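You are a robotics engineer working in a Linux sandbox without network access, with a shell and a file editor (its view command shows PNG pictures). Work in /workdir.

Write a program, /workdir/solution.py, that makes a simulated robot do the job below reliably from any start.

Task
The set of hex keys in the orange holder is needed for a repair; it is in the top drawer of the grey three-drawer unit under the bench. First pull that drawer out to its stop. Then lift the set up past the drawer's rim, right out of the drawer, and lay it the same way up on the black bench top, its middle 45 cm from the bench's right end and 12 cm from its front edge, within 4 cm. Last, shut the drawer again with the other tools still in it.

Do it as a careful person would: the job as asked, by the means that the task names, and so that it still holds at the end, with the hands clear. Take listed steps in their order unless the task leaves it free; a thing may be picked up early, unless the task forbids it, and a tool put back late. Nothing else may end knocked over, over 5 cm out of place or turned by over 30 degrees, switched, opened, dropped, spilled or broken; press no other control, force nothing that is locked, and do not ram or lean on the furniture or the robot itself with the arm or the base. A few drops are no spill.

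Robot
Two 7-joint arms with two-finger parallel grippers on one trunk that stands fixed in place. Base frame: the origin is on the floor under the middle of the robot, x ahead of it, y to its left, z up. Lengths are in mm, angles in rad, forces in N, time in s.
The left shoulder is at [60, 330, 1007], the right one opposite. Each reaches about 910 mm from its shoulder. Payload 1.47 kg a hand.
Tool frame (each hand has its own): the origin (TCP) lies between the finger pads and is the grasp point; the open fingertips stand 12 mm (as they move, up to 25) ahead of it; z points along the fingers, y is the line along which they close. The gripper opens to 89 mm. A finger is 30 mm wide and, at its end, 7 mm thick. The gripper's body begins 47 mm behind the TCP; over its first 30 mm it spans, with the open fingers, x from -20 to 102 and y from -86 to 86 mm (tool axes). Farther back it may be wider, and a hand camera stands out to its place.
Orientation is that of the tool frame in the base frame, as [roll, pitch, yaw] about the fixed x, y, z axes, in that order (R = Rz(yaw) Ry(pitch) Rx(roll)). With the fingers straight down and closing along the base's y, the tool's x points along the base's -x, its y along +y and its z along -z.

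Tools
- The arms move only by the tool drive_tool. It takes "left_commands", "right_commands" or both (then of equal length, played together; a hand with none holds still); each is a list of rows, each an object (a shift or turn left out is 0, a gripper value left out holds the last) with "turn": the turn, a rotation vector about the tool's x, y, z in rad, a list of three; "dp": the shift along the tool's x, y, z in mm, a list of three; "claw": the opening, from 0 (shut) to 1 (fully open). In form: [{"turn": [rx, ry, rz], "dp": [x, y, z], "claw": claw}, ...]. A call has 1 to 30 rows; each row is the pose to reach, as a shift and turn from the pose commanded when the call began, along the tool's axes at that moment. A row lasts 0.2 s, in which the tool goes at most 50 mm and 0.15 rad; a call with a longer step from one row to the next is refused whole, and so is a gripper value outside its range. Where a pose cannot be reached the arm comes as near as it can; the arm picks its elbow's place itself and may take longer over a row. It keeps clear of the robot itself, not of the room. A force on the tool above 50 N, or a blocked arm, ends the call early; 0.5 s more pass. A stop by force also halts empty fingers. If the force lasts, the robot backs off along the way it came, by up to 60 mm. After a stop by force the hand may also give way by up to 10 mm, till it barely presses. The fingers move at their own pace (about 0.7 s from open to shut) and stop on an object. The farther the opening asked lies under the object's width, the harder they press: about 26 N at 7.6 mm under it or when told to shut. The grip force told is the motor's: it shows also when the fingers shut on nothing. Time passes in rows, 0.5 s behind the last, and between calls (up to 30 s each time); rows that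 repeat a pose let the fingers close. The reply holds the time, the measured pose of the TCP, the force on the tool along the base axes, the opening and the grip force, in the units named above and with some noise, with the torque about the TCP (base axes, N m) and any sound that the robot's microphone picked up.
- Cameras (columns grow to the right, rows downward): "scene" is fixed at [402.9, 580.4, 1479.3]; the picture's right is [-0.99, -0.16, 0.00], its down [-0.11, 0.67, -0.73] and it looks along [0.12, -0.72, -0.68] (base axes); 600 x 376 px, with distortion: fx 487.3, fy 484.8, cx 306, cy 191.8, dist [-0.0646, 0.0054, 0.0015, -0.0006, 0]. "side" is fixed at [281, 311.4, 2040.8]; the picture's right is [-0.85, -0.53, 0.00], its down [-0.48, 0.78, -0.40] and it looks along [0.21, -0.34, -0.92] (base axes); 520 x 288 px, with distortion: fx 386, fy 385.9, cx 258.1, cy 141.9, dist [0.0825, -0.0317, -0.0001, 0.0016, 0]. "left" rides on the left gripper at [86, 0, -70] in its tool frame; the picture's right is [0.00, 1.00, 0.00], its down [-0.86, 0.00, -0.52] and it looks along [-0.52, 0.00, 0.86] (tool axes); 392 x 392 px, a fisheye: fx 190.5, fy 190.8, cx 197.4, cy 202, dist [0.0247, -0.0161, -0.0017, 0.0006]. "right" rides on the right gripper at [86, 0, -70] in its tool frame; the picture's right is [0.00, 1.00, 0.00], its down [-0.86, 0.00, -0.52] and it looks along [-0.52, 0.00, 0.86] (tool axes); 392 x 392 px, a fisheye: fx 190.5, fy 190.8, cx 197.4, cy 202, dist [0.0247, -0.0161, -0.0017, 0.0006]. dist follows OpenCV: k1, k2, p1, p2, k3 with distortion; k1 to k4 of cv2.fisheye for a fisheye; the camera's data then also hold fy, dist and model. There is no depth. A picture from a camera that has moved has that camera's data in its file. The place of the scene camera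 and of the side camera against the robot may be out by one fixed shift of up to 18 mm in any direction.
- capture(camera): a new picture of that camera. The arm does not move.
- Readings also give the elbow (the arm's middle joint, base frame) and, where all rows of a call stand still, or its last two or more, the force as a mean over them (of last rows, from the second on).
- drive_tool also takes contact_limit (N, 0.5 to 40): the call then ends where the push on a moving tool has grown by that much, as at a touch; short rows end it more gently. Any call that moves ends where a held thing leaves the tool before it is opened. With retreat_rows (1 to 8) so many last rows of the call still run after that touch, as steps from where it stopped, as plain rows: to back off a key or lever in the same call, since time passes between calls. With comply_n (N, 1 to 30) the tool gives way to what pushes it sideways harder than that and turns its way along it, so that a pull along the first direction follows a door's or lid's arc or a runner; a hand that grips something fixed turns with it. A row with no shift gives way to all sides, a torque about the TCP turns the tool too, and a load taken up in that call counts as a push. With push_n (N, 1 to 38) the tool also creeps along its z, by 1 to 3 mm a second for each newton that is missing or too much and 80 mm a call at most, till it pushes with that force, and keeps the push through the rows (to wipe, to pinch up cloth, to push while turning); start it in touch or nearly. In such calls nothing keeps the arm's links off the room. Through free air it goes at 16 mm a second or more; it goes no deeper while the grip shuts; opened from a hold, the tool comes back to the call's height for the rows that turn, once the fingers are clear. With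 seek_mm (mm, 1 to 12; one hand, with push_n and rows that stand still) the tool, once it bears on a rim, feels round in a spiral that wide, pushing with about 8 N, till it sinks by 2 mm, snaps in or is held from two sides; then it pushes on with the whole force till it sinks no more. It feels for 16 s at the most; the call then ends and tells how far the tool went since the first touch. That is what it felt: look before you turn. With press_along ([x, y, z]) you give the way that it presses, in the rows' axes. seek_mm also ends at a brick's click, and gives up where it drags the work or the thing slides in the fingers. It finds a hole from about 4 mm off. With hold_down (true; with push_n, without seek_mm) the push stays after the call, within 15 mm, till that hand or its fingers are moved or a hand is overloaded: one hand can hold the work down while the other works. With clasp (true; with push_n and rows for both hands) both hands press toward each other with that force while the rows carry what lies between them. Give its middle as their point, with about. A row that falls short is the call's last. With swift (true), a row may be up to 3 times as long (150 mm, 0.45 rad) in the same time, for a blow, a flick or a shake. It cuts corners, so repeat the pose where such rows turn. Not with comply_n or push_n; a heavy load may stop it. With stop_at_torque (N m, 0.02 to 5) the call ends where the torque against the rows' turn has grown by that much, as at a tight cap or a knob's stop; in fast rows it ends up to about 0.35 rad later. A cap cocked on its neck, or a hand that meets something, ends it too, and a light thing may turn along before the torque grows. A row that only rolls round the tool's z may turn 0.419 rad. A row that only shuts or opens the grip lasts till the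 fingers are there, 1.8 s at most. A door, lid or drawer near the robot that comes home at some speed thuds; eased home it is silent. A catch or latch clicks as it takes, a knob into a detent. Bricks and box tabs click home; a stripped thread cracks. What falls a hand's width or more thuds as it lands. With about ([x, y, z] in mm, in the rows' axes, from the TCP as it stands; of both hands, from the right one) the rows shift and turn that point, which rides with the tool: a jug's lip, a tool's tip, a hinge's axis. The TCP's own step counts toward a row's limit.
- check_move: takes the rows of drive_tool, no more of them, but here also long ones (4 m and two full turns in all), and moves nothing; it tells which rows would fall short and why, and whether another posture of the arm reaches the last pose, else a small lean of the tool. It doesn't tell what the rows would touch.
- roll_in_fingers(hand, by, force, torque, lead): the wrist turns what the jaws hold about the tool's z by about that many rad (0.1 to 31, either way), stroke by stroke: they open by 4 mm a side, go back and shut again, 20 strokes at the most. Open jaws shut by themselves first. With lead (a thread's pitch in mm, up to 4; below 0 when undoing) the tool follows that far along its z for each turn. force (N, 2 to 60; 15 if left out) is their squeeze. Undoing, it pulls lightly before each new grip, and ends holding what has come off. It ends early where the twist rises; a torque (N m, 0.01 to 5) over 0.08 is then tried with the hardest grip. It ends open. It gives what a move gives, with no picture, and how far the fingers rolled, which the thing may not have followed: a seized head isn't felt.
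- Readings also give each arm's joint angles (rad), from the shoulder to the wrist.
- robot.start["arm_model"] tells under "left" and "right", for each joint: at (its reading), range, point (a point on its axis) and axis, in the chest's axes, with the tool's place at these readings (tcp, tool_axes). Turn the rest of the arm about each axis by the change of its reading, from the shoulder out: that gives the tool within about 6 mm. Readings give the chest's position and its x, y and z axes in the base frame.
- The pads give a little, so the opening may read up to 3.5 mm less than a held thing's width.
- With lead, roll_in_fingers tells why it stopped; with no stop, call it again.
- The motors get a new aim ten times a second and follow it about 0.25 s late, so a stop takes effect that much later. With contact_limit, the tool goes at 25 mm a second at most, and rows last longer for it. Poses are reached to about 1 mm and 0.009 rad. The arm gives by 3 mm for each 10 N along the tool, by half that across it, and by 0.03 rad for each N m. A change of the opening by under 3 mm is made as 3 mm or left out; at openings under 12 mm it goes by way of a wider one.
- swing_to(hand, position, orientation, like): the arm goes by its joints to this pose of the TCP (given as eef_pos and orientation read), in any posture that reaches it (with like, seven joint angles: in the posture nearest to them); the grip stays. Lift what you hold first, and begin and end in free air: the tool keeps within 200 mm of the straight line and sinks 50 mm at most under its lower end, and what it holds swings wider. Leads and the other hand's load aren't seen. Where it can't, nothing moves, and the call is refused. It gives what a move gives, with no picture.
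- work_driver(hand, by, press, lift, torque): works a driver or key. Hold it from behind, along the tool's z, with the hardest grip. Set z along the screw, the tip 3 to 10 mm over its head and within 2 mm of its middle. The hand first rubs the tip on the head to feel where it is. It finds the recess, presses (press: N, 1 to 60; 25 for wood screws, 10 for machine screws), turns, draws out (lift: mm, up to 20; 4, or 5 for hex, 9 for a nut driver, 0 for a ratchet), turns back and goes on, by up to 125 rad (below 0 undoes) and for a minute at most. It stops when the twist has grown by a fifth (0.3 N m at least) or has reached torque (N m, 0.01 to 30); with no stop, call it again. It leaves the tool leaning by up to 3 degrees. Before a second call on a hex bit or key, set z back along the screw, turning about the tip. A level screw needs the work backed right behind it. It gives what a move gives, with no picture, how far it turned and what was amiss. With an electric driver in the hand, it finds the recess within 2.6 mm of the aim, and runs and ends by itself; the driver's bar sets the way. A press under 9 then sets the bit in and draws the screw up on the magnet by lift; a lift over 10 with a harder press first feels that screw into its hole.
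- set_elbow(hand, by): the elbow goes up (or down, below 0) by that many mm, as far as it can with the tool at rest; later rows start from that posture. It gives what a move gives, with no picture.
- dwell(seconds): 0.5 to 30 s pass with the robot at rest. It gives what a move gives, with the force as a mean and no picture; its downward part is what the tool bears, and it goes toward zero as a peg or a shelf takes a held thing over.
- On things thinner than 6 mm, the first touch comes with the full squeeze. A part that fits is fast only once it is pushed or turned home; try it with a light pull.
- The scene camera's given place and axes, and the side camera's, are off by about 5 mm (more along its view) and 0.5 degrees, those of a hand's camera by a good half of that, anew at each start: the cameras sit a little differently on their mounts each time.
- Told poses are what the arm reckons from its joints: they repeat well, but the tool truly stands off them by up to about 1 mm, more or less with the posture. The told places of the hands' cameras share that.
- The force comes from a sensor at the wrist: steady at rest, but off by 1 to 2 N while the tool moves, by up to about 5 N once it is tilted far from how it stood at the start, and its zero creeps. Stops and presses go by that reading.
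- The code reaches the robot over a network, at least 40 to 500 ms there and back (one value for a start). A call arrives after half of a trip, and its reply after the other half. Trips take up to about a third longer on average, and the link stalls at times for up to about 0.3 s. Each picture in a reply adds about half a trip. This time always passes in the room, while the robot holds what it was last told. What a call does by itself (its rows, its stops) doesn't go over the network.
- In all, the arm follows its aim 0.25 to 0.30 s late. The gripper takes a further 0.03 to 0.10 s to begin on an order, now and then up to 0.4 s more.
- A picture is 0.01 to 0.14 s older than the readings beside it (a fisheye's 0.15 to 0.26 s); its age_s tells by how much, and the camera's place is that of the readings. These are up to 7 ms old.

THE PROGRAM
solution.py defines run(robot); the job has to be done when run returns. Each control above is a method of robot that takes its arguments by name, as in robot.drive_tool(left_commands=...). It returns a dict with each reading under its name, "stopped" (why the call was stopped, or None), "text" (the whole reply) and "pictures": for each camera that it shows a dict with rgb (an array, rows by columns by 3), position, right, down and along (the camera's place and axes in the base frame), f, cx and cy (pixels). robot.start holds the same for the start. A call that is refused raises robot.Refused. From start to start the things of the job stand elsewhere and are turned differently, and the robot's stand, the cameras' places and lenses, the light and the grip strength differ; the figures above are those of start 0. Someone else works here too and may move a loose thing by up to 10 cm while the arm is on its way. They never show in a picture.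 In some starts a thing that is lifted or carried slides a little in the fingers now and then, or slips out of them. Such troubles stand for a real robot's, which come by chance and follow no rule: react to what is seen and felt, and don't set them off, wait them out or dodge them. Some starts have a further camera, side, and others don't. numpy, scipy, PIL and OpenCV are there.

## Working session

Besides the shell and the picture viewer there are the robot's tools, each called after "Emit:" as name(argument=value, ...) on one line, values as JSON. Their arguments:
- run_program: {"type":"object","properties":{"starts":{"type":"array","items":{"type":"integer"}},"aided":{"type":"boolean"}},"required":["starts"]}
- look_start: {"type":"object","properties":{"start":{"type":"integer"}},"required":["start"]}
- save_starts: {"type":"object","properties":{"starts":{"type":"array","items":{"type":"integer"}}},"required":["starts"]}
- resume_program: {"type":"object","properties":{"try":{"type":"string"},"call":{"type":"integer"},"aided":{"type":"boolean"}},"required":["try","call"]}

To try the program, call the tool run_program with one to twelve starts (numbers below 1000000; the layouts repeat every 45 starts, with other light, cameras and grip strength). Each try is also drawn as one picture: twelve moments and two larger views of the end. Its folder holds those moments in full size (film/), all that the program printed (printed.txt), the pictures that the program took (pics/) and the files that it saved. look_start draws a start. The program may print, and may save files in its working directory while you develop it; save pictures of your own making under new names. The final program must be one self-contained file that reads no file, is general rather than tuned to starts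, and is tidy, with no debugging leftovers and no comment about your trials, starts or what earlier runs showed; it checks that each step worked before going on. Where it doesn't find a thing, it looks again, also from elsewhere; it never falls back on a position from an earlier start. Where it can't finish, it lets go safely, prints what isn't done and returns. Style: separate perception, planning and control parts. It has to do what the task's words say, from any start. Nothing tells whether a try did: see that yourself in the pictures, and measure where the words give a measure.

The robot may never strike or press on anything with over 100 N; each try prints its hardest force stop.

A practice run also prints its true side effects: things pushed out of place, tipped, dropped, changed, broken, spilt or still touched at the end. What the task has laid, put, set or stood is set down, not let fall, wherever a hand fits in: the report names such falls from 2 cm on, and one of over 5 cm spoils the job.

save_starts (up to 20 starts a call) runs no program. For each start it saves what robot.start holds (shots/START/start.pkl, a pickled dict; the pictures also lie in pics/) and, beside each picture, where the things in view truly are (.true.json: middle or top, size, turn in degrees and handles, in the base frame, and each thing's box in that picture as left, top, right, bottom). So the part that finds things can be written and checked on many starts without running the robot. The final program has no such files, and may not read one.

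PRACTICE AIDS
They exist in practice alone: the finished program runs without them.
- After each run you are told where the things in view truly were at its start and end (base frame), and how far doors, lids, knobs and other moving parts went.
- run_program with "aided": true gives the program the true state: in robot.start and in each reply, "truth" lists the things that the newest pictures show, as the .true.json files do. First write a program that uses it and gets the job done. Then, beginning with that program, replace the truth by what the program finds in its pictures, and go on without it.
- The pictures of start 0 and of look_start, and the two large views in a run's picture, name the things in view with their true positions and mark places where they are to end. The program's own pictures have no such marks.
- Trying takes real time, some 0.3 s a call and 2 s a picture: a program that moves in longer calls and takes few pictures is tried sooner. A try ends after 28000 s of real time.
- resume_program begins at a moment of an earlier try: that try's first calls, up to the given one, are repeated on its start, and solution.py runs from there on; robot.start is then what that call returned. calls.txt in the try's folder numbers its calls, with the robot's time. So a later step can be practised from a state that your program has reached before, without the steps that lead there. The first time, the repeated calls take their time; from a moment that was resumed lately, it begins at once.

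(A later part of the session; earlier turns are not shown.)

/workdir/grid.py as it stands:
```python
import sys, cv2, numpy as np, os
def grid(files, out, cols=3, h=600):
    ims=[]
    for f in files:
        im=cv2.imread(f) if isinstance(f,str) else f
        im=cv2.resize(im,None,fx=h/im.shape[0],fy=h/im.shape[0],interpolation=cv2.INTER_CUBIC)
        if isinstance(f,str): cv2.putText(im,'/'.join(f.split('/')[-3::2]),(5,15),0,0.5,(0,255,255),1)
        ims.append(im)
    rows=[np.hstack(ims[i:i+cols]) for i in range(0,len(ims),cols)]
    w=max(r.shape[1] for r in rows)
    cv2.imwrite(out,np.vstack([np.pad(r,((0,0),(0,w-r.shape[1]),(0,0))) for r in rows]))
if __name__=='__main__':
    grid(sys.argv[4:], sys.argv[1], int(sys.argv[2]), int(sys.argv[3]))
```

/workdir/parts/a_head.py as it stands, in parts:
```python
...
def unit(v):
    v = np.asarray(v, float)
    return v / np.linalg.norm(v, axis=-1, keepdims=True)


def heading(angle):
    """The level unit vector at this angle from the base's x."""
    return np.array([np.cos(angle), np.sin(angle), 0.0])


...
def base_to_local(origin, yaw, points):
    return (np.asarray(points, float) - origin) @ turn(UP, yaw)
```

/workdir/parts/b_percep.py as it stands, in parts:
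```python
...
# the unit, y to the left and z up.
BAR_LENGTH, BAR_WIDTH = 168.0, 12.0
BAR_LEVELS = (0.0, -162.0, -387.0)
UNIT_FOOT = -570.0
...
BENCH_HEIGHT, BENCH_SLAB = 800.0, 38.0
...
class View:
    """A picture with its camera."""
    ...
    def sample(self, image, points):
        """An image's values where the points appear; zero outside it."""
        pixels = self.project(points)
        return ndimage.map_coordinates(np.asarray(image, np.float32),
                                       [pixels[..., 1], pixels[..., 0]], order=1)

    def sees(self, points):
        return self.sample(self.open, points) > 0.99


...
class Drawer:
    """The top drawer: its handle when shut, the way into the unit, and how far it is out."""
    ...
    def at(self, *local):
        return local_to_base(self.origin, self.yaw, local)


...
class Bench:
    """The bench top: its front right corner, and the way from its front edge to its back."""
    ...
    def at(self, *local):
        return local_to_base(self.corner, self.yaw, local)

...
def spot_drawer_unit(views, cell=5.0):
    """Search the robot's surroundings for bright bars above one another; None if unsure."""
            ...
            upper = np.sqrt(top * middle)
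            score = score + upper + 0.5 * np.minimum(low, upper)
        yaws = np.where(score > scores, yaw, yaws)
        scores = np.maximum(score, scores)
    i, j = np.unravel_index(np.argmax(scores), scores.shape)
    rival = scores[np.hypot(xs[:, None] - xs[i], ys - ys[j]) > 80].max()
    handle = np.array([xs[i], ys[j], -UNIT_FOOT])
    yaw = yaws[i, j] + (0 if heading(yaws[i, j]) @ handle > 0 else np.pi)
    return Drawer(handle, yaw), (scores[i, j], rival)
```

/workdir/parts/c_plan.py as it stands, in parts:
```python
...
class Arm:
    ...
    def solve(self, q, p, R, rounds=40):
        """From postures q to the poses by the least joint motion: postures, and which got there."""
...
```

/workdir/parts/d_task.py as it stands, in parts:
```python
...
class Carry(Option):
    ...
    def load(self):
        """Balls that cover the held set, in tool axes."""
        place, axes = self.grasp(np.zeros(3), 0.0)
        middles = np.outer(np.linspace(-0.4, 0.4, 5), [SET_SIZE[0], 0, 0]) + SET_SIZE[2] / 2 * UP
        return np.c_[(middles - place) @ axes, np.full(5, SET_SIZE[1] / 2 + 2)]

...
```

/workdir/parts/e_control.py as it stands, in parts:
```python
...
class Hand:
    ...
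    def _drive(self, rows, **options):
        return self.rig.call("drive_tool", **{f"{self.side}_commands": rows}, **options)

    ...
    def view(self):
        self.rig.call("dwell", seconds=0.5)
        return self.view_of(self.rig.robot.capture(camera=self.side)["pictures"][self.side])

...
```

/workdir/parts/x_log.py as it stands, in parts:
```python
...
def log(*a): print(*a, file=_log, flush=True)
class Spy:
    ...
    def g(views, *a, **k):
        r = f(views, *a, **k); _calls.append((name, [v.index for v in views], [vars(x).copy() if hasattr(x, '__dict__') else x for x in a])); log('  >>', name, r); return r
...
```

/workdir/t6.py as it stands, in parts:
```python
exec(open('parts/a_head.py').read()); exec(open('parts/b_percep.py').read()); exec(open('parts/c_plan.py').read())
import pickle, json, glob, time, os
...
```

Emit:
run_program(starts=[2,3,4,5,6,7,8,9], aided=true)

```text
start 2: the program ran to its end; ended at 199 s after 111 calls; force stops 0; side effects: none; picture: runs/008_start2/film.png
truly, at the start (base frame, mm): top drawer unit drawer middle [981.0, -120.0, 554.0], slid to 0.0 (shut 0.0, open 455.0); right bench end top [870.0, -250.0, 800.0], turned -90.0 degrees; repair ticket middle [820.0, -330.0, 800.0], turned -85.0 degrees
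truly, at the end (base frame, mm): top drawer unit drawer middle [981.0, -120.0, 554.0], slid to -0.0 (shut 0.0, open 455.0); hex key set middle [841.0, -50.0, 814.0], turned -155.0 degrees; right bench end top [870.0, -250.0, 800.0], turned -90.0 degrees
truly, parts that move: top drawer unit drawer slides from 0 (shut) to 455 (open) mm: 0 at the start, 0 to 455 on the way, -0 at the end; kitchen scale tare button slides from 0 (shut) to 2 (open) mm: -0 at the start, -0 to -0 on the way, -0 at the end; middle drawer unit drawer slides from 0 (shut) to 455 (open) mm: 0 at the start, 0 to 0 on the way, 0 at the end; charge button slides from 0 (shut) to 2 (open) mm: -0 at the start, -0 to -0 on the way, -0 at the end; cooling fan rotor turns from 0 (shut) to 360 (open) degrees: -0 at the start, -0 to -0 on the way, -0 at the end; battery test button slides from 0 (shut) to 2 (open) mm: -0 at the start, -0 to -0 on the way, -0 at the end; right charger contact slides from 0 (shut) to 3 (open) mm: -0 at the start, -0 to -0 on the way, -0 at the end; left charger contact slides from 0 (shut) to 3 (open) mm: -0 at the start, -0 to -0 on the way, -0 at the end
carry right 35 0 -155.0 1.4

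start 3: the program ran to its end; ended at 193 s after 114 calls; force stops 0; side effects: none; picture: runs/008_start3/film.png
truly, at the start (base frame, mm): top drawer unit drawer middle [981.0, -20.0, 554.0], slid to 0.0 (shut 0.0, open 455.0); right bench end top [870.0, -150.0, 800.0], turned -90.0 degrees
truly, at the end (base frame, mm): top drawer unit drawer middle [981.0, -20.0, 554.0], slid to 0.0 (shut 0.0, open 455.0); hex key set middle [825.0, 48.0, 814.0], turned -25.0 degrees; right bench end top [870.0, -150.0, 800.0], turned -90.0 degrees
truly, parts that move: top drawer unit drawer slides from 0 (shut) to 455 (open) mm: 0 at the start, 0 to 455 on the way, 0 at the end; kitchen scale tare button slides from 0 (shut) to 2 (open) mm: -0 at the start, -0 to -0 on the way, -0 at the end; charge button slides from 0 (shut) to 2 (open) mm: -0 at the start, -0 to -0 on the way, -0 at the end; middle drawer unit drawer slides from 0 (shut) to 455 (open) mm: 0 at the start, 0 to 0 on the way, 0 at the end; cooling fan rotor turns from 0 (shut) to 360 (open) degrees: -0 at the start, -0 to -0 on the way, -0 at the end; right charger contact slides from 0 (shut) to 3 (open) mm: -0 at the start, -0 to -0 on the way, -0 at the end; left charger contact slides from 0 (shut) to 3 (open) mm: -0 at the start, -0 to -0 on the way, -0 at the end
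carry left 20 -22 101.0 3.4

start 4: the program ran to its end; ended at 207 s after 110 calls; force stops 0; side effects: none; picture: runs/008_start4/film.png
truly, at the start (base frame, mm): top drawer unit drawer middle [931.0, -70.0, 554.0], slid to 0.0 (shut 0.0, open 455.0); right bench end top [820.0, -200.0, 800.0], turned -90.0 degrees; repair ticket middle [770.0, -280.0, 800.0], turned -85.0 degrees
truly, at the end (base frame, mm): top drawer unit drawer middle [931.0, -70.0, 554.0], slid to 0.0 (shut 0.0, open 455.0); hex key set middle [790.0, -1.0, 814.0], turned 50.0 degrees; right bench end top [820.0, -200.0, 800.0], turned -90.0 degrees
truly, parts that move: top drawer unit drawer slides from 0 (shut) to 455 (open) mm: 0 at the start, 0 to 455 on the way, 0 at the end; kitchen scale tare button slides from 0 (shut) to 2 (open) mm: -0 at the start, -0 to -0 on the way, -0 at the end; charge button slides from 0 (shut) to 2 (open) mm: -0 at the start, -0 to -0 on the way, -0 at the end; middle drawer unit drawer slides from 0 (shut) to 455 (open) mm: 0 at the start, 0 to 0 on the way, 0 at the end; cooling fan rotor turns from 0 (shut) to 360 (open) degrees: -0 at the start, -0 to -0 on the way, -0 at the end; right charger contact slides from 0 (shut) to 3 (open) mm: -0 at the start, -0 to -0 on the way, -0 at the end; left charger contact slides from 0 (shut) to 3 (open) mm: -0 at the start, -0 to -0 on the way, -0 at the end
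carry right 35 22 -56.0 2.0

start 5: the program ran to its end; ended at 193 s after 115 calls; force stops 0; side effects: none; picture: runs/008_start5/film.png
truly, at the start (base frame, mm): top drawer unit drawer middle [931.0, -120.0, 554.0], slid to 0.0 (shut 0.0, open 455.0); right bench end top [820.0, -250.0, 800.0], turned -90.0 degrees
truly, at the end (base frame, mm): top drawer unit drawer middle [931.0, -120.0, 554.0], slid to 0.0 (shut 0.0, open 455.0); hex key set middle [791.0, -49.0, 814.0], turned 75.0 degrees; right bench end top [820.0, -250.0, 800.0], turned -90.0 degrees
truly, parts that move: top drawer unit drawer slides from 0 (shut) to 455 (open) mm: 0 at the start, 0 to 455 on the way, 0 at the end; kitchen scale tare button slides from 0 (shut) to 2 (open) mm: -0 at the start, -0 to -0 on the way, -0 at the end; charge button slides from 0 (shut) to 2 (open) mm: -0 at the start, -0 to -0 on the way, -0 at the end; cooling fan rotor turns from 0 (shut) to 360 (open) degrees: -0 at the start, -0 to -0 on the way, -0 at the end; middle drawer unit drawer slides from 0 (shut) to 455 (open) mm: 0 at the start, 0 to 0 on the way, 0 at the end; ultrasonic start button slides from 0 (shut) to 2 (open) mm: -0 at the start, -0 to -0 on the way, -0 at the end; right charger contact slides from 0 (shut) to 3 (open) mm: -0 at the start, -0 to -0 on the way, -0 at the end; left charger contact slides from 0 (shut) to 3 (open) mm: -0 at the start, -0 to -0 on the way, -0 at the end
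carry right 45 0 -101.0 1.3

start 6: the program ran to its end; ended at 237 s after 134 calls; force stops 0; side effects: none; picture: runs/008_start6/film.png
truly, at the start (base frame, mm): top drawer unit drawer middle [981.0, -120.0, 554.0], slid to 0.0 (shut 0.0, open 455.0); right bench end top [870.0, -250.0, 800.0], turned -90.0 degrees
truly, at the end (base frame, mm): top drawer unit drawer middle [981.0, -120.0, 554.0], slid to -0.0 (shut 0.0, open 455.0); hex key set middle [839.0, -50.0, 814.0], turned -130.0 degrees; right bench end top [870.0, -250.0, 800.0], turned -90.0 degrees
truly, parts that move: top drawer unit drawer slides from 0 (shut) to 455 (open) mm: 0 at the start, 0 to 455 on the way, -0 at the end; kitchen scale tare button slides from 0 (shut) to 2 (open) mm: -0 at the start, -0 to -0 on the way, -0 at the end; middle drawer unit drawer slides from 0 (shut) to 455 (open) mm: 0 at the start, 0 to 0 on the way, 0 at the end; cooling fan rotor turns from 0 (shut) to 360 (open) degrees: -0 at the start, -0 to -0 on the way, -0 at the end; charge button slides from 0 (shut) to 2 (open) mm: -0 at the start, -0 to -0 on the way, -0 at the end; right charger contact slides from 0 (shut) to 3 (open) mm: -0 at the start, -0 to -0 on the way, -0 at the end; left charger contact slides from 0 (shut) to 3 (open) mm: -0 at the start, -0 to -0 on the way, -0 at the end
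carry right 35 0 -134.0 1.3
slipped False {'name': 'hex key set', 'centre': [475.0, -51.0, 551.0], 'size': [105.0, 36.0, 28.0], 'yaw': -1.0, 'tilt': 0, 'foot_top_z': [537.0, 565.0]}
carry right 35 0 -129.0 1.3

start 7: the program crashed; ended at 123 s after 72 calls; force stops 0; side effects: none; picture: runs/008_start7/film.png
truly, at the start (base frame, mm): top drawer unit drawer middle [981.0, -70.0, 554.0], slid to 0.0 (shut 0.0, open 455.0); right bench end top [870.0, -200.0, 800.0], turned -90.0 degrees; repair ticket middle [820.0, -280.0, 800.0], turned -85.0 degrees
truly, at the end (base frame, mm): top drawer unit drawer middle [526.0, -70.0, 554.0], slid to 455.0 (shut 0.0, open 455.0); hex key set middle [838.0, 2.0, 814.0], turned -153.0 degrees; right bench end top [870.0, -200.0, 800.0], turned -90.0 degrees; rechargeable battery middle [1016.0, -50.0, 811.0], turned -90.0 degrees; charge button middle [1040.0, 50.0, 825.0], slid to -0.0 (shut 0.0, open 2.0); rechargeable battery middle [1038.0, -50.0, 811.0], turned -90.0 degrees; grey battery tray middle [1050.0, -50.0, 807.0], turned 0.0 degrees; alkaline battery middle [1060.0, -50.0, 811.0], turned -90.0 degrees; right charger contact middle [1068.0, 56.0, 834.0], slid to -0.0 (shut 0.0, open 3.0); left charger contact middle [1068.0, 84.0, 834.0], slid to -0.0 (shut 0.0, open 3.0); battery charger middle [1070.0, 70.0, 819.0], turned -90.0 degrees; alkaline battery middle [1082.0, -50.0, 811.0], turned -90.0 degrees; ink pad middle [1070.0, -165.0, 808.0], turned -90.0 degrees; repair ticket middle [820.0, -280.0, 800.0], turned -85.0 degrees; cooling fan rotor middle [1060.0, 210.0, 810.0], turned to -0.0 degrees (shut 0.0, open 360.0); small cooling fan middle [1060.0, 210.0, 809.0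], turned -90.0 degrees
truly, parts that move: top drawer unit drawer slides from 0 (shut) to 455 (open) mm: 0 at the start, 0 to 455 on the way, 455 at the end; kitchen scale tare button slides from 0 (shut) to 2 (open) mm: -0 at the start, -0 to -0 on the way, -0 at the end; charge button slides from 0 (shut) to 2 (open) mm: -0 at the start, -0 to -0 on the way, -0 at the end; middle drawer unit drawer slides from 0 (shut) to 455 (open) mm: 0 at the start, 0 to 0 on the way, 0 at the end; cooling fan rotor turns from 0 (shut) to 360 (open) degrees: -0 at the start, -0 to -0 on the way, -0 at the end; right charger contact slides from 0 (shut) to 3 (open) mm: -0 at the start, -0 to -0 on the way, -0 at the end; left charger contact slides from 0 (shut) to 3 (open) mm: -0 at the start, -0 to -0 on the way, -0 at the end
carry right 35 0 79.0 1.0
slipped True {'name': 'hex key set', 'centre': [838.0, 2.0, 814.0], 'size': [105.0, 36.0, 28.0], 'yaw': -153.0, 'tilt': 0, 'foot_top_z': [800.0, 828.0]}
Traceback (most recent call last):
  File "solution.py", line 1101, in run
    try: _run(Spy(robot))
         ~~~~^^^^^^^^^^^^
  File "solution.py", line 1053, in run
    job.move_set()
    ~~~~~~~~~~~~^^
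  File "solution.py", line 1045, in move_set
    if self.carry(self.find_set()):
                  ~~~~~~~~~~~~~^^
  File "solution.py", line 1002, in find_set
    views = self.rig.look(self.room, eyes, drawer.at(230, 0, TRAY_FLOOR))
  File "solution.py", line 912, in look
    begun = self.begin(self.choices(look_options(room, eyes, target), room, seeds=12), room)
  File "solution.py", line 899, in begin
    if not self.travel(hand, room, stroke.posture):
           ~~~~~~~~~~~^^^^^^^^^^^^^^^^^^^^^^^^^^^^
  File "solution.py", line 873, in travel
    hand.swing(waypoint)
    ~~~~~~~~~~^^^^^^^^^^
  File "solution.py", line 826, in swing
    raise Failure(f"the {self.side} arm was stopped on its way")
<run_path>.Failure: the right arm was stopped on its way

start 8: the program ran to its end; ended at 223 s after 117 calls; force stops 0; side effects: none; picture: runs/008_start8/film.png
truly, at the start (base frame, mm): top drawer unit drawer middle [779.0, 680.0, 554.0], slid to 0.0 (shut 0.0, open 455.0); right bench end top [792.0, 509.0, 800.0], turned -45.0 degrees; repair ticket middle [813.0, 417.0, 800.0], turned -40.0 degrees
truly, at the end (base frame, mm): top drawer unit drawer middle [779.0, 680.0, 554.0], slid to 0.0 (shut 0.0, open 455.0); hex key set middle [630.0, 630.0, 814.0], turned -5.0 degrees; right bench end top [792.0, 509.0, 800.0], turned -45.0 degrees
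truly, parts that move: top drawer unit drawer slides from 0 (shut) to 455 (open) mm: 0 at the start, 0 to 455 on the way, 0 at the end; kitchen scale tare button slides from 0 (shut) to 2 (open) mm: -0 at the start, -0 to -0 on the way, -0 at the end; middle drawer unit drawer slides from 0 (shut) to 455 (open) mm: 0 at the start, 0 to 0 on the way, 0 at the end; charge button slides from 0 (shut) to 2 (open) mm: -0 at the start, -0 to -0 on the way, -0 at the end; cooling fan rotor turns from 0 (shut) to 360 (open) degrees: -0 at the start, -0 to -0 on the way, -0 at the end; battery test button slides from 0 (shut) to 2 (open) mm: -0 at the start, -0 to -0 on the way, -0 at the end; battery tester contact slides from 0 (shut) to 3 (open) mm: -0 at the start, -0 to -0 on the way, -0 at the end; right charger contact slides from 0 (shut) to 3 (open) mm: -0 at the start, -0 to -0 on the way, -0 at the end
carry left 0 -22 -24.0 1.2

start 9: the program ran to its end; ended at 199 s after 108 calls; force stops 0; side effects: none; picture: runs/008_start9/film.png
truly, at the start (base frame, mm): top drawer unit drawer middle [884.0, 220.0, 554.0], slid to 0.0 (shut 0.0, open 455.0); right bench end top [898.0, 50.0, 800.0], turned -45.0 degrees; grey and purple screwdriver middle [586.0, 750.0, 814.0], turned 142.0 degrees; trackball base middle [484.0, 809.0, 814.0], turned -45.0 degrees; red trackball ball middle [671.0, 693.0, 824.0], turned -45.0 degrees; battery tester middle [636.0, 566.0, 816.0], turned -45.0 degrees; trackball top shell middle [557.0, 876.0, 820.0], turned -45.0 degrees; small white dish middle [671.0, 693.0, 810.0], turned -45.0 degrees; scroll wheel middle [518.0, 898.0, 821.0], turned to 0.0 degrees (shut 0.0, open 360.0); green grid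 mat middle [460.0, 884.0, 801.0], turned -45.0 degrees; black extension bar middle [437.0, 944.0, 814.0], turned 45.0 degrees; steel screw dish middle [742.0, 623.0, 809.0], turned -45.0 degrees; cooling fan lead middle [795.0, 610.0, 860.0]; light blue bit case middle [473.0, 981.0, 811.0], turned -45.0 degrees; cooling fan plug middle [855.0, 665.0, 950.0], turned -45.0 degrees; white box of mouse feet middle [684.0, 894.0, 806.0], turned -45.0 degrees
truly, at the end (base frame, mm): top drawer unit drawer middle [884.0, 220.0, 554.0], slid to -0.0 (shut 0.0, open 455.0); hex key set middle [736.0, 169.0, 814.0], turned 175.0 degrees; right bench end top [898.0, 50.0, 800.0], turned -45.0 degrees
truly, parts that move: top drawer unit drawer slides from 0 (shut) to 455 (open) mm: 0 at the start, 0 to 455 on the way, -0 at the end; scroll wheel turns from 0 (shut) to 360 (open) degrees: 0 at the start, 0 to 0 on the way, 0 at the end; cooling fan rotor turns from 0 (shut) to 360 (open) degrees: -0 at the start, -0 to -0 on the way, -0 at the end; power supply switch turns from -12 (shut) to 12 (open) degrees: -12 at the start, -12 to -12 on the way, -12 at the end; voltage knob turns from 0 (shut) to 270 (open) degrees: 0 at the start, 0 to 0 on the way, 0 at the end; kitchen scale tare button slides from 0 (shut) to 2 (open) mm: -0 at the start, -0 to -0 on the way, -0 at the end; charge button slides from 0 (shut) to 2 (open) mm: -0 at the start, -0 to -0 on the way, -0 at the end; middle drawer unit drawer slides from 0 (shut) to 455 (open) mm: 0 at the start, 0 to 0 on the way, 0 at the end
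carry left 20 0 7.0 0.4
```

```bash
cd /workdir && tail -16 runs/008_start7/log.txt | cut -c1-420 | sed 's/drive_tool/dt/'; echo; grep -n -A8 -m1 "'claw': 0.0}.*o 3[56]" runs/008_start6/log.txt | cut -c1-420; ls runs/008_start7/pics/*.png | tail -6; python3 grid.py tmp/g.png 4 392 $(ls runs/008_start7/pics/*.png | tail -6 | head -5) $(ls runs/008_start6/pics/*.png | sed -n '10,15p')
```

```text
60 capture right
{'name': 'hex key set', 'centre': [439.0, -31.0, 551.0], 'size': [105.0, 36.0, 28.0], 'yaw': 126.0, 'tilt': 0, 'foot_top_z': [537.0, 565.0]}
  >> find_set KeySet(foot=array([439., -31., 537.]), yaw=np.float64(2.199114857512855))
61 106.7 dt right 1 {'dp': [0.02, -0.11, 0.05], 'turn': [-0.0, -0.0, -0.0]}  p [434.4, -25.0, 641.4] F [0.1, 0.1, 0.1] T [0.01, 0.01, -0.01] o 53.7 0.1  
62 110.2 dt right 3 {'dp': [-40.03, 0.01, 57.33], 'turn': [-0.0, -0.0, -0.0]} 5 p [434.8, -25.6, 571.6] F [-0.4, -0.1, 0.0] T [0.01, -0.05, 0.02] o 53.7 0.2  
64 capture right
{'name': 'hex key set', 'centre': [439.0, -31.0, 551.0], 'size': [105.0, 36.0, 28.0], 'yaw': 126.0, 'tilt': 0, 'foot_top_z': [537.0, 565.0]}
  >> find_set KeySet(foot=array([439., -31., 537.]), yaw=np.float64(2.199114857512855))
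65 112.7 dt right 1 {'claw': 0.0}  p [434.5, -25.2, 572.0] F [0.1, 0.0, 0.4] T [-0.05, 0.06, -0.02] o 36.0 28.0  
67 capture right
68 120.4 dt right 28 {'dp': [347.19, -336.55, -121.5], 'turn': [0.8, -0.0, -1.13]}  p [834.6, -1.4, 869.3] F [0.2, 0.1, 0.1] T [0.03, 0.03, 0.01] o 30.9 2.0  
70 capture right
{'name': 'hex key set', 'centre': [838.0, 2.0, 814.0], 'size': [105.0, 36.0, 28.0], 'yaw': -153.0, 'tilt': 0, 'foot_top_z': [800.0, 828.0]}
  >> find_set KeySet(foot=array([838.,   2., 800.]), yaw=np.float64(-2.670353755551324))
71 capture scene
72 123.0 swing_to right dev 0.41 p [834.7, -1.5, 867.9] F [0.0, -0.5, 0.0] T [0.08, 0.04, 0.04] o 0.0 22.3 stopped (right hand): the held thing left the tool; the commanded pose is now the measured one 

66:62 112.8 drive_tool right 1 {'claw': 0.0}  p [483.3, -51.5, 572.3] F [-0.3, -0.4, 0.5] T [0.07, -0.09, -0.04] o 36.0 27.4  
67-64 capture right
68-65 116.2 drive_tool right 30 {'dp': [-4.82, -34.88, -367.0], 'turn': [-1.18, 0.0, 1.69]}  p [483.2, -51.7, 691.9] F [-0.3, -0.4, 0.5] T [0.05, -0.07, -0.04] o 0.0 22.5 stopped in row 6 (right hand): the held thing left the tool; the commanded pose is now the measured one 
69-67 capture right
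70-{'name': 'hex key set', 'centre': [475.0, -51.0, 551.0], 'size': [105.0, 36.0, 28.0], 'yaw': -1.0, 'tilt': 0, 'foot_top_z': [537.0, 565.0]}
71-  >> find_set KeySet(foot=array([475., -51., 537.]), yaw=np.float64(-0.017453292519943295))
72-68 capture scene
73-69 119.5 swing_to right dev 0.01 p [547.5, -140.3, 735.7] F [-0.2, -0.3, 0.8] T [0.0, -0.08, -0.02] o 0.0 23.2  
74-70 121.0 drive_tool right 1 {'claw': 1.0}  p [547.4, -139.7, 736.0] F [-0.2, -0.2, 0.5] T [0.0, -0.05, -0.02] o 88.7 0.1  
runs/008_start7/pics/069_right.png
runs/008_start7/pics/075_right.png
runs/008_start7/pics/080_right.png
runs/008_start7/pics/083_right.png
runs/008_start7/pics/087_right.png
runs/008_start7/pics/088_scene.png
```

View /workdir/tmp/g.png

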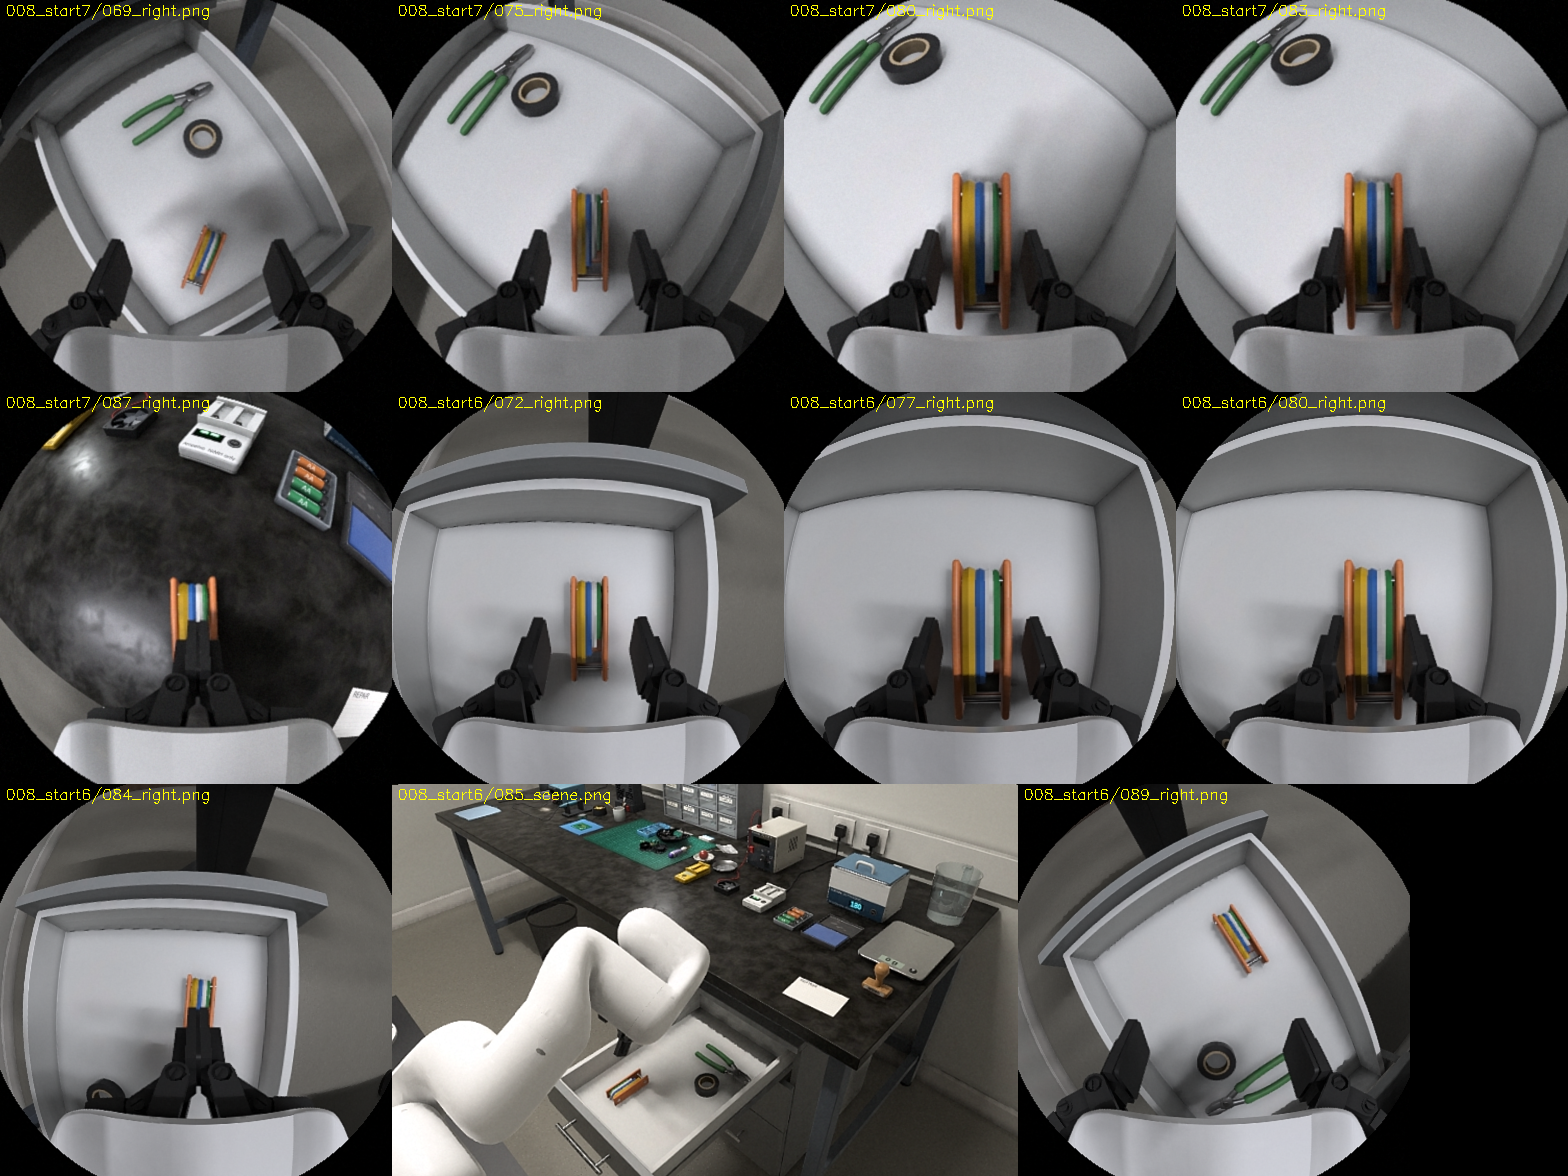

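```bash
cd /workdir && cat > dv.py <<'E'
import sys, pickle, glob, time, os, json
for f in ('a_head','b_percep','c_plan','d_task'): exec(open(f'parts/{f}.py').read())
from grid import grid
np.set_printoptions(precision=1,suppress=True,linewidth=170)
def runs(pattern='*'):
    for f in sorted(glob.glob(f'runs/{pattern}/views.pkl')):
        views,calls=pickle.load(open(f,'rb')); yield f.split('/')[1],views,calls
def mk(v): return View(v['picture'],v['balls'])
def true_drawer(views):
    t=next(v['truth']['top drawer unit drawer'] for v in views if 'top drawer unit drawer' in v['truth']); inw=-unit(t['axis']); return Drawer(np.array(t['handles'][0],float),np.arctan2(inw[1],inw[0]))
def bgr(v): return np.ascontiguousarray(np.asarray(v.rgb)[...,::-1].astype(np.uint8))
E
cat > t11.py <<'E'
from dv import *
ims=[]
for name,views,calls in runs('008_start[2-9]'):
    ims+=[bgr(mk(views[i])) for i in range(2,6)]
grid(ims,'tmp/g.png',8,250)
E
python3 t11.py
```

```text
(no output)
```

View /workdir/tmp/g.png

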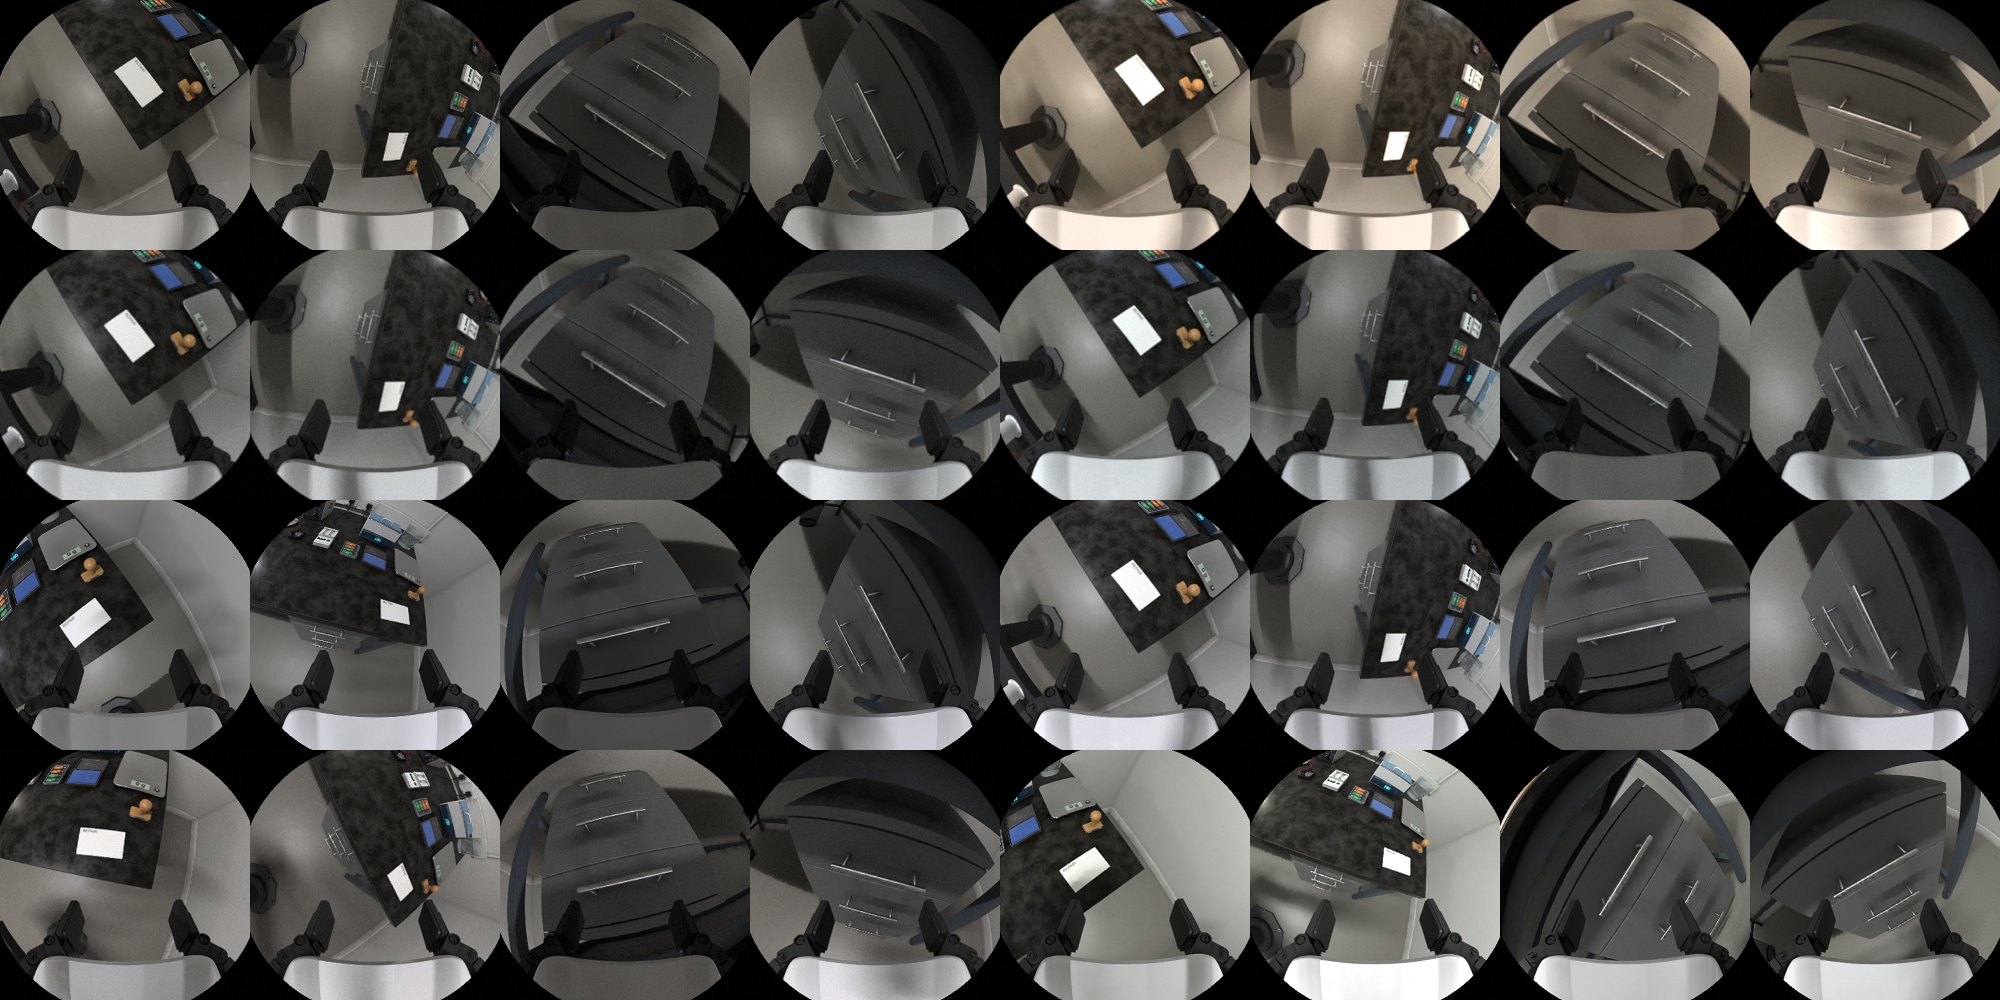

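```bash
cd /workdir && cat > t12.py <<'E'
from dv import *
ims=[]
for name,views,calls in runs('008_start[2-9]'):
    d=true_drawer(views)
    for i in (4,5):
        v=mk(views[i]); n=unit(np.cross(d.left,v.eye-d.handle)); n*=np.sign(n[2])
        a,b=np.meshgrid(np.arange(-110,110,.5),np.arange(24,-24,-.5))
        P=d.handle+a[...,None]*d.left+b[...,None]*n
        im=np.clip(v.sample(v.grey,P)*1.5,0,255).astype(np.uint8); im=cv2.cvtColor(im,cv2.COLOR_GRAY2BGR)
        im[[36,60],:40]=(0,0,255); im[[36,60],-40:]=(0,0,255); im[:20,[52,388]]=(0,0,255)
        ims.append(im)
grid(ims,'tmp/g.png',4,96)
E
python3 t12.py
```

```text
(no output)
```

View /workdir/tmp/g.png

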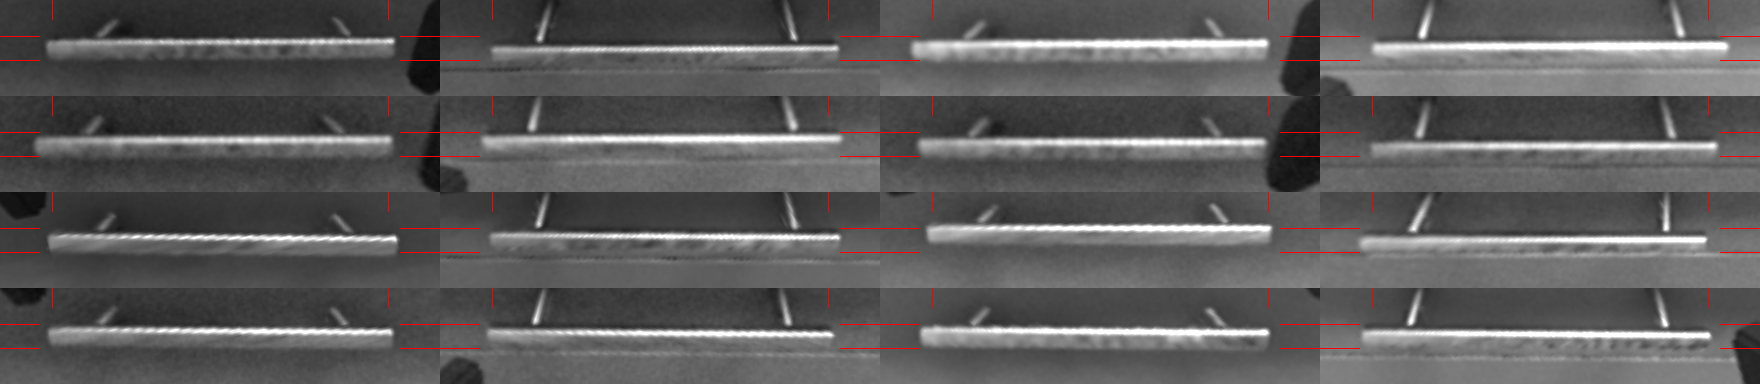

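```bash
cd /workdir && python3 - <<'E'
s=open('parts/b_percep.py').read()
s=s.replace('BAR_LENGTH, BAR_WIDTH = 168.0, 12.0','BAR_LENGTH, BAR_WIDTH = 172.0, 12.0')
s=s.replace('''    return Drawer(handle, yaw), (scores[i, j], rival)
''','''    return Drawer(handle, yaw) if scores[i, j] > max(0.4, 1.1 * rival) else None


def bench_over(drawer):
    """A first idea of the bench, to look at it: its front flush with the unit, its end beside it."""
    return Bench(drawer.at(-20, -400, UNIT_FOOT + BENCH_HEIGHT), drawer.yaw)


def edge_steps(view, bench, edge, shifts, width):
    """How much darker it is inside than outside of one edge of the bench top, along that edge.

    edge: 0 for the front, 1 for the right end; shifts: of the edge inwards, one row for each.
    """
    inward, along = (heading(bench.yaw + k * np.pi / 2) for k in (edge, 1 - edge))
    steps = np.linspace(15, (600, 220)[edge], 60)
    points = bench.corner + np.multiply.outer(shifts, inward)[:, None] + np.outer(steps, along)
    points[..., 2] -= BENCH_SLAB * ((view.eye - points) @ inward < 0)
    both = np.stack([points - width * inward, points + width * inward])
    outside, inside = view.sample(view.grey, both)
    return (outside - inside) / (outside + inside + 20) * view.sees(both).all(0)


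def measure_bench(views, guess):
    """Fit the bench top's front edge and right end to the views; None if they do not show it."""
    def strength(bench, edge, shifts, width, ceiling):
        steps = [edge_steps(view, bench, edge, np.array(shifts, float), width) for view in views]
        return np.mean(np.tanh(np.array(steps) / ceiling), axis=(0, 2))

    def varied(values):
        return Bench(bench.corner + values[:3], bench.yaw + values[3] / 300)

    shifts = np.arange(-150, 151, 3.0)
    turned = [replace(guess, yaw=guess.yaw + change) for change in np.radians(np.arange(-9, 9.1, 0.75))]
    table = np.array([strength(bench, 0, shifts, 7, 0.15) for bench in turned])
    i, j = np.unravel_index(np.argmax(table), table.shape)
    bench = replace(turned[i], corner=turned[i].at(shifts[j], 0, 0))
    bench.corner = bench.at(0, shifts[np.argmax(strength(bench, 1, shifts, 7, 0.15))], 0)
    for width in (5, 2.5):
        fit = optimize.minimize(
            lambda values: (values[2] / 60) ** 2 - sum(strength(varied(values), edge, [0], width, 0.5)[0] for edge in (0, 1)),
            np.zeros(4), method="Nelder-Mead",
            options={"initial_simplex": np.vstack([np.zeros(4), 4 * np.eye(4)]), "xatol": 0.3})
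        bench = varied(fit.x)
    bench.q = [strength(bench, edge, [0], 5, 0.15)[0] for edge in (0, 1)]
    return bench if min(bench.q) > 0.35 else None


def sight_handle(view, drawer, reach=45):
    """The direction in which the view shows the handle's middle, near its expected place; or None."""
    across = unit(np.cross(drawer.left, view.eye - drawer.origin))

    def offsets(margin):
        return np.meshgrid(np.arange(-100 - margin, 101 + margin), np.arange(-15 - margin, 16 + margin))

    a, b = offsets(reach)
    points = drawer.origin + a[..., None] * drawer.left + b[..., None] * across
    seen = np.float32(view.sees(points))
    strip = np.float32(np.log(view.sample(view.grey, points) + 10)) * seen

    def mean_over(window):
        window = np.float32(window / window.sum())
        total, share = (cv2.matchTemplate(image, window, cv2.TM_CCORR) for image in (strip, seen))
        return np.where(share > 0.4, total / np.maximum(share, 0.4), np.nan)

    a, b = offsets(0)
    on_length, on_width = np.abs(a) <= BAR_LENGTH / 2, np.abs(b) < BAR_WIDTH / 2
    bar, ends = mean_over(on_length & on_width), mean_over(~on_length & on_width)
    sides = np.maximum(mean_over(on_length & (b > 7)), mean_over(on_length & (b < -7)))
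    score = np.nan_to_num(np.minimum(bar - sides, bar - ends) + 0.5 * (2 * bar - sides - ends))
    i, j = np.unravel_index(np.argmax(score), score.shape)
    view.q = score[i, j]
    if score[i, j] < 0.25:
        return None
    return unit(drawer.origin + (j - reach) * drawer.left + (i - reach) * across - view.eye)


def measure_handle(views, guess):
    """The shut drawer, from the lines of sight to its handle; None unless two of them meet."""
    sights = [(view.eye, sight_handle(view, guess)) for view in views]
    lines = [(eye, np.eye(3) - np.outer(ray, ray)) for eye, ray in sights if ray is not None]
    normal = sum((across for _, across in lines), np.zeros((3, 3)))
    if np.linalg.eigvalsh(normal)[0] < 0.05:
        return None
    handle = np.linalg.solve(normal, sum(across @ eye for eye, across in lines))
    miss = max(np.linalg.norm(across @ (handle - eye)) for eye, across in lines)
    return replace(guess, handle=handle) if miss < 7 else None


def measure_out(view, drawer):
    """How far the drawer is out, by a view of its handle from above; None if it does not show."""
    ray = sight_handle(view, drawer)
    if ray is None:
        return None
    handle = view.eye + ray * (drawer.handle[2] - view.eye[2]) / ray[2]
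    return (drawer.handle - handle) @ drawer.inward
''')
open('parts/b_percep.py','w').write(s)
E
cat > t13.py <<'E'
from dv import *
rng=np.random.default_rng(0)
for name,views,calls in runs(sys.argv[1]):
    d=true_drawer(views); tb=Bench(d.at(-22,-380,230),d.yaw)
    V=[mk(v) for v in views[:6]]; t0=time.time()
    g=spot_drawer_unit(V[:2]); b=measure_bench(V[2:4],bench_over(g))
    if b is None: print(name,'no bench'); continue
    h=measure_handle(V[4:6],replace(g,yaw=b.yaw))
    print(name,'bench',base_to_local(tb.corner,d.yaw,b.corner),round(np.degrees(b.yaw-d.yaw),2),'goal',base_to_local(tb.goal,d.yaw,b.goal),np.round(b.q,2).tolist(),'handle',base_to_local(d.handle,d.yaw,h.handle),round(V[4].q,2),round(V[5].q,2),'out',round(measure_out(mk(views[-1]),h) or -99,1),round(time.time()-t0,1))
E
OMP_NUM_THREADS=1 python3 t13.py '00[78]*'
```

```text
007_start0 bench [ 2.7  1.  -4.2] 0.02 goal [ 2.6  1.1 -4.2] [0.800000011920929, 0.9800000190734863] handle [-2.2  2.5  0.4] 0.93 0.42 out -0.0 1.5
007_start1 bench [0.6 1.6 0.3] 0.43 goal [-2.9  2.5  0.3] [0.8299999833106995, 0.9800000190734863] handle [-3.1 -2.4  2.6] 0.95 0.36 out 3.8 1.5
008_start2 bench [-2.2  3.5 -4.3] -0.35 goal [ 0.5  2.8 -4.3] [0.8199999928474426, 0.9800000190734863] handle [-7.6  2.1  2.3] 0.96 0.41 out 0.0 1.5
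008_start3 bench [-4.2  4.7 -6.9] -0.27 goal [-2.1  4.1 -6.9] [0.800000011920929, 0.9700000286102295] handle [-4.1  0.8  0.9] 0.98 0.45 out -2.5 1.6
008_start4 bench [-0.8  0.9 -3.9] -0.25 goal [ 1.1  0.3 -3.9] [0.7799999713897705, 0.9800000190734863] handle [-0.3 -1.3 -0.2] 1.11 0.48 out 2.5 1.4
008_start5 bench [-1.9  3.7 -6.8] 0.04 goal [-2.3  3.8 -6.8] [0.7900000214576721, 0.9700000286102295] handle [-5.3 -1.   0.7] 1.04 0.45 out -1.3 1.5
008_start6 bench [ 2.6  1.2 -1. ] 0.03 goal [ 2.4  1.2 -1. ] [0.5, 0.9900000095367432] handle [-0.9  2.1 -1.1] 0.94 0.43 out 1.3 1.5
008_start7 bench [-1.1  1.9  3.9] -0.2 goal [0.5 1.4 3.9] [0.8100000023841858, 0.9800000190734863] handle [-8.1  0.3  5.7] 0.97 0.5 out -99 1.6
008_start8 bench [ 2.5  2.4 -0.7] 0.32 goal [-0.   3.  -0.7] [0.7900000214576721, 0.8399999737739563] handle [-3.6 -0.2  0.8] 0.94 0.47 out -99 1.5
008_start9 bench [2.5 2.6 2.3] 0.23 goal [0.7 3.1 2.3] [0.5799999833106995, 0.9900000095367432] handle [-4.4 -1.5  1.7] 0.96 0.37 out 3.7 1.6
```

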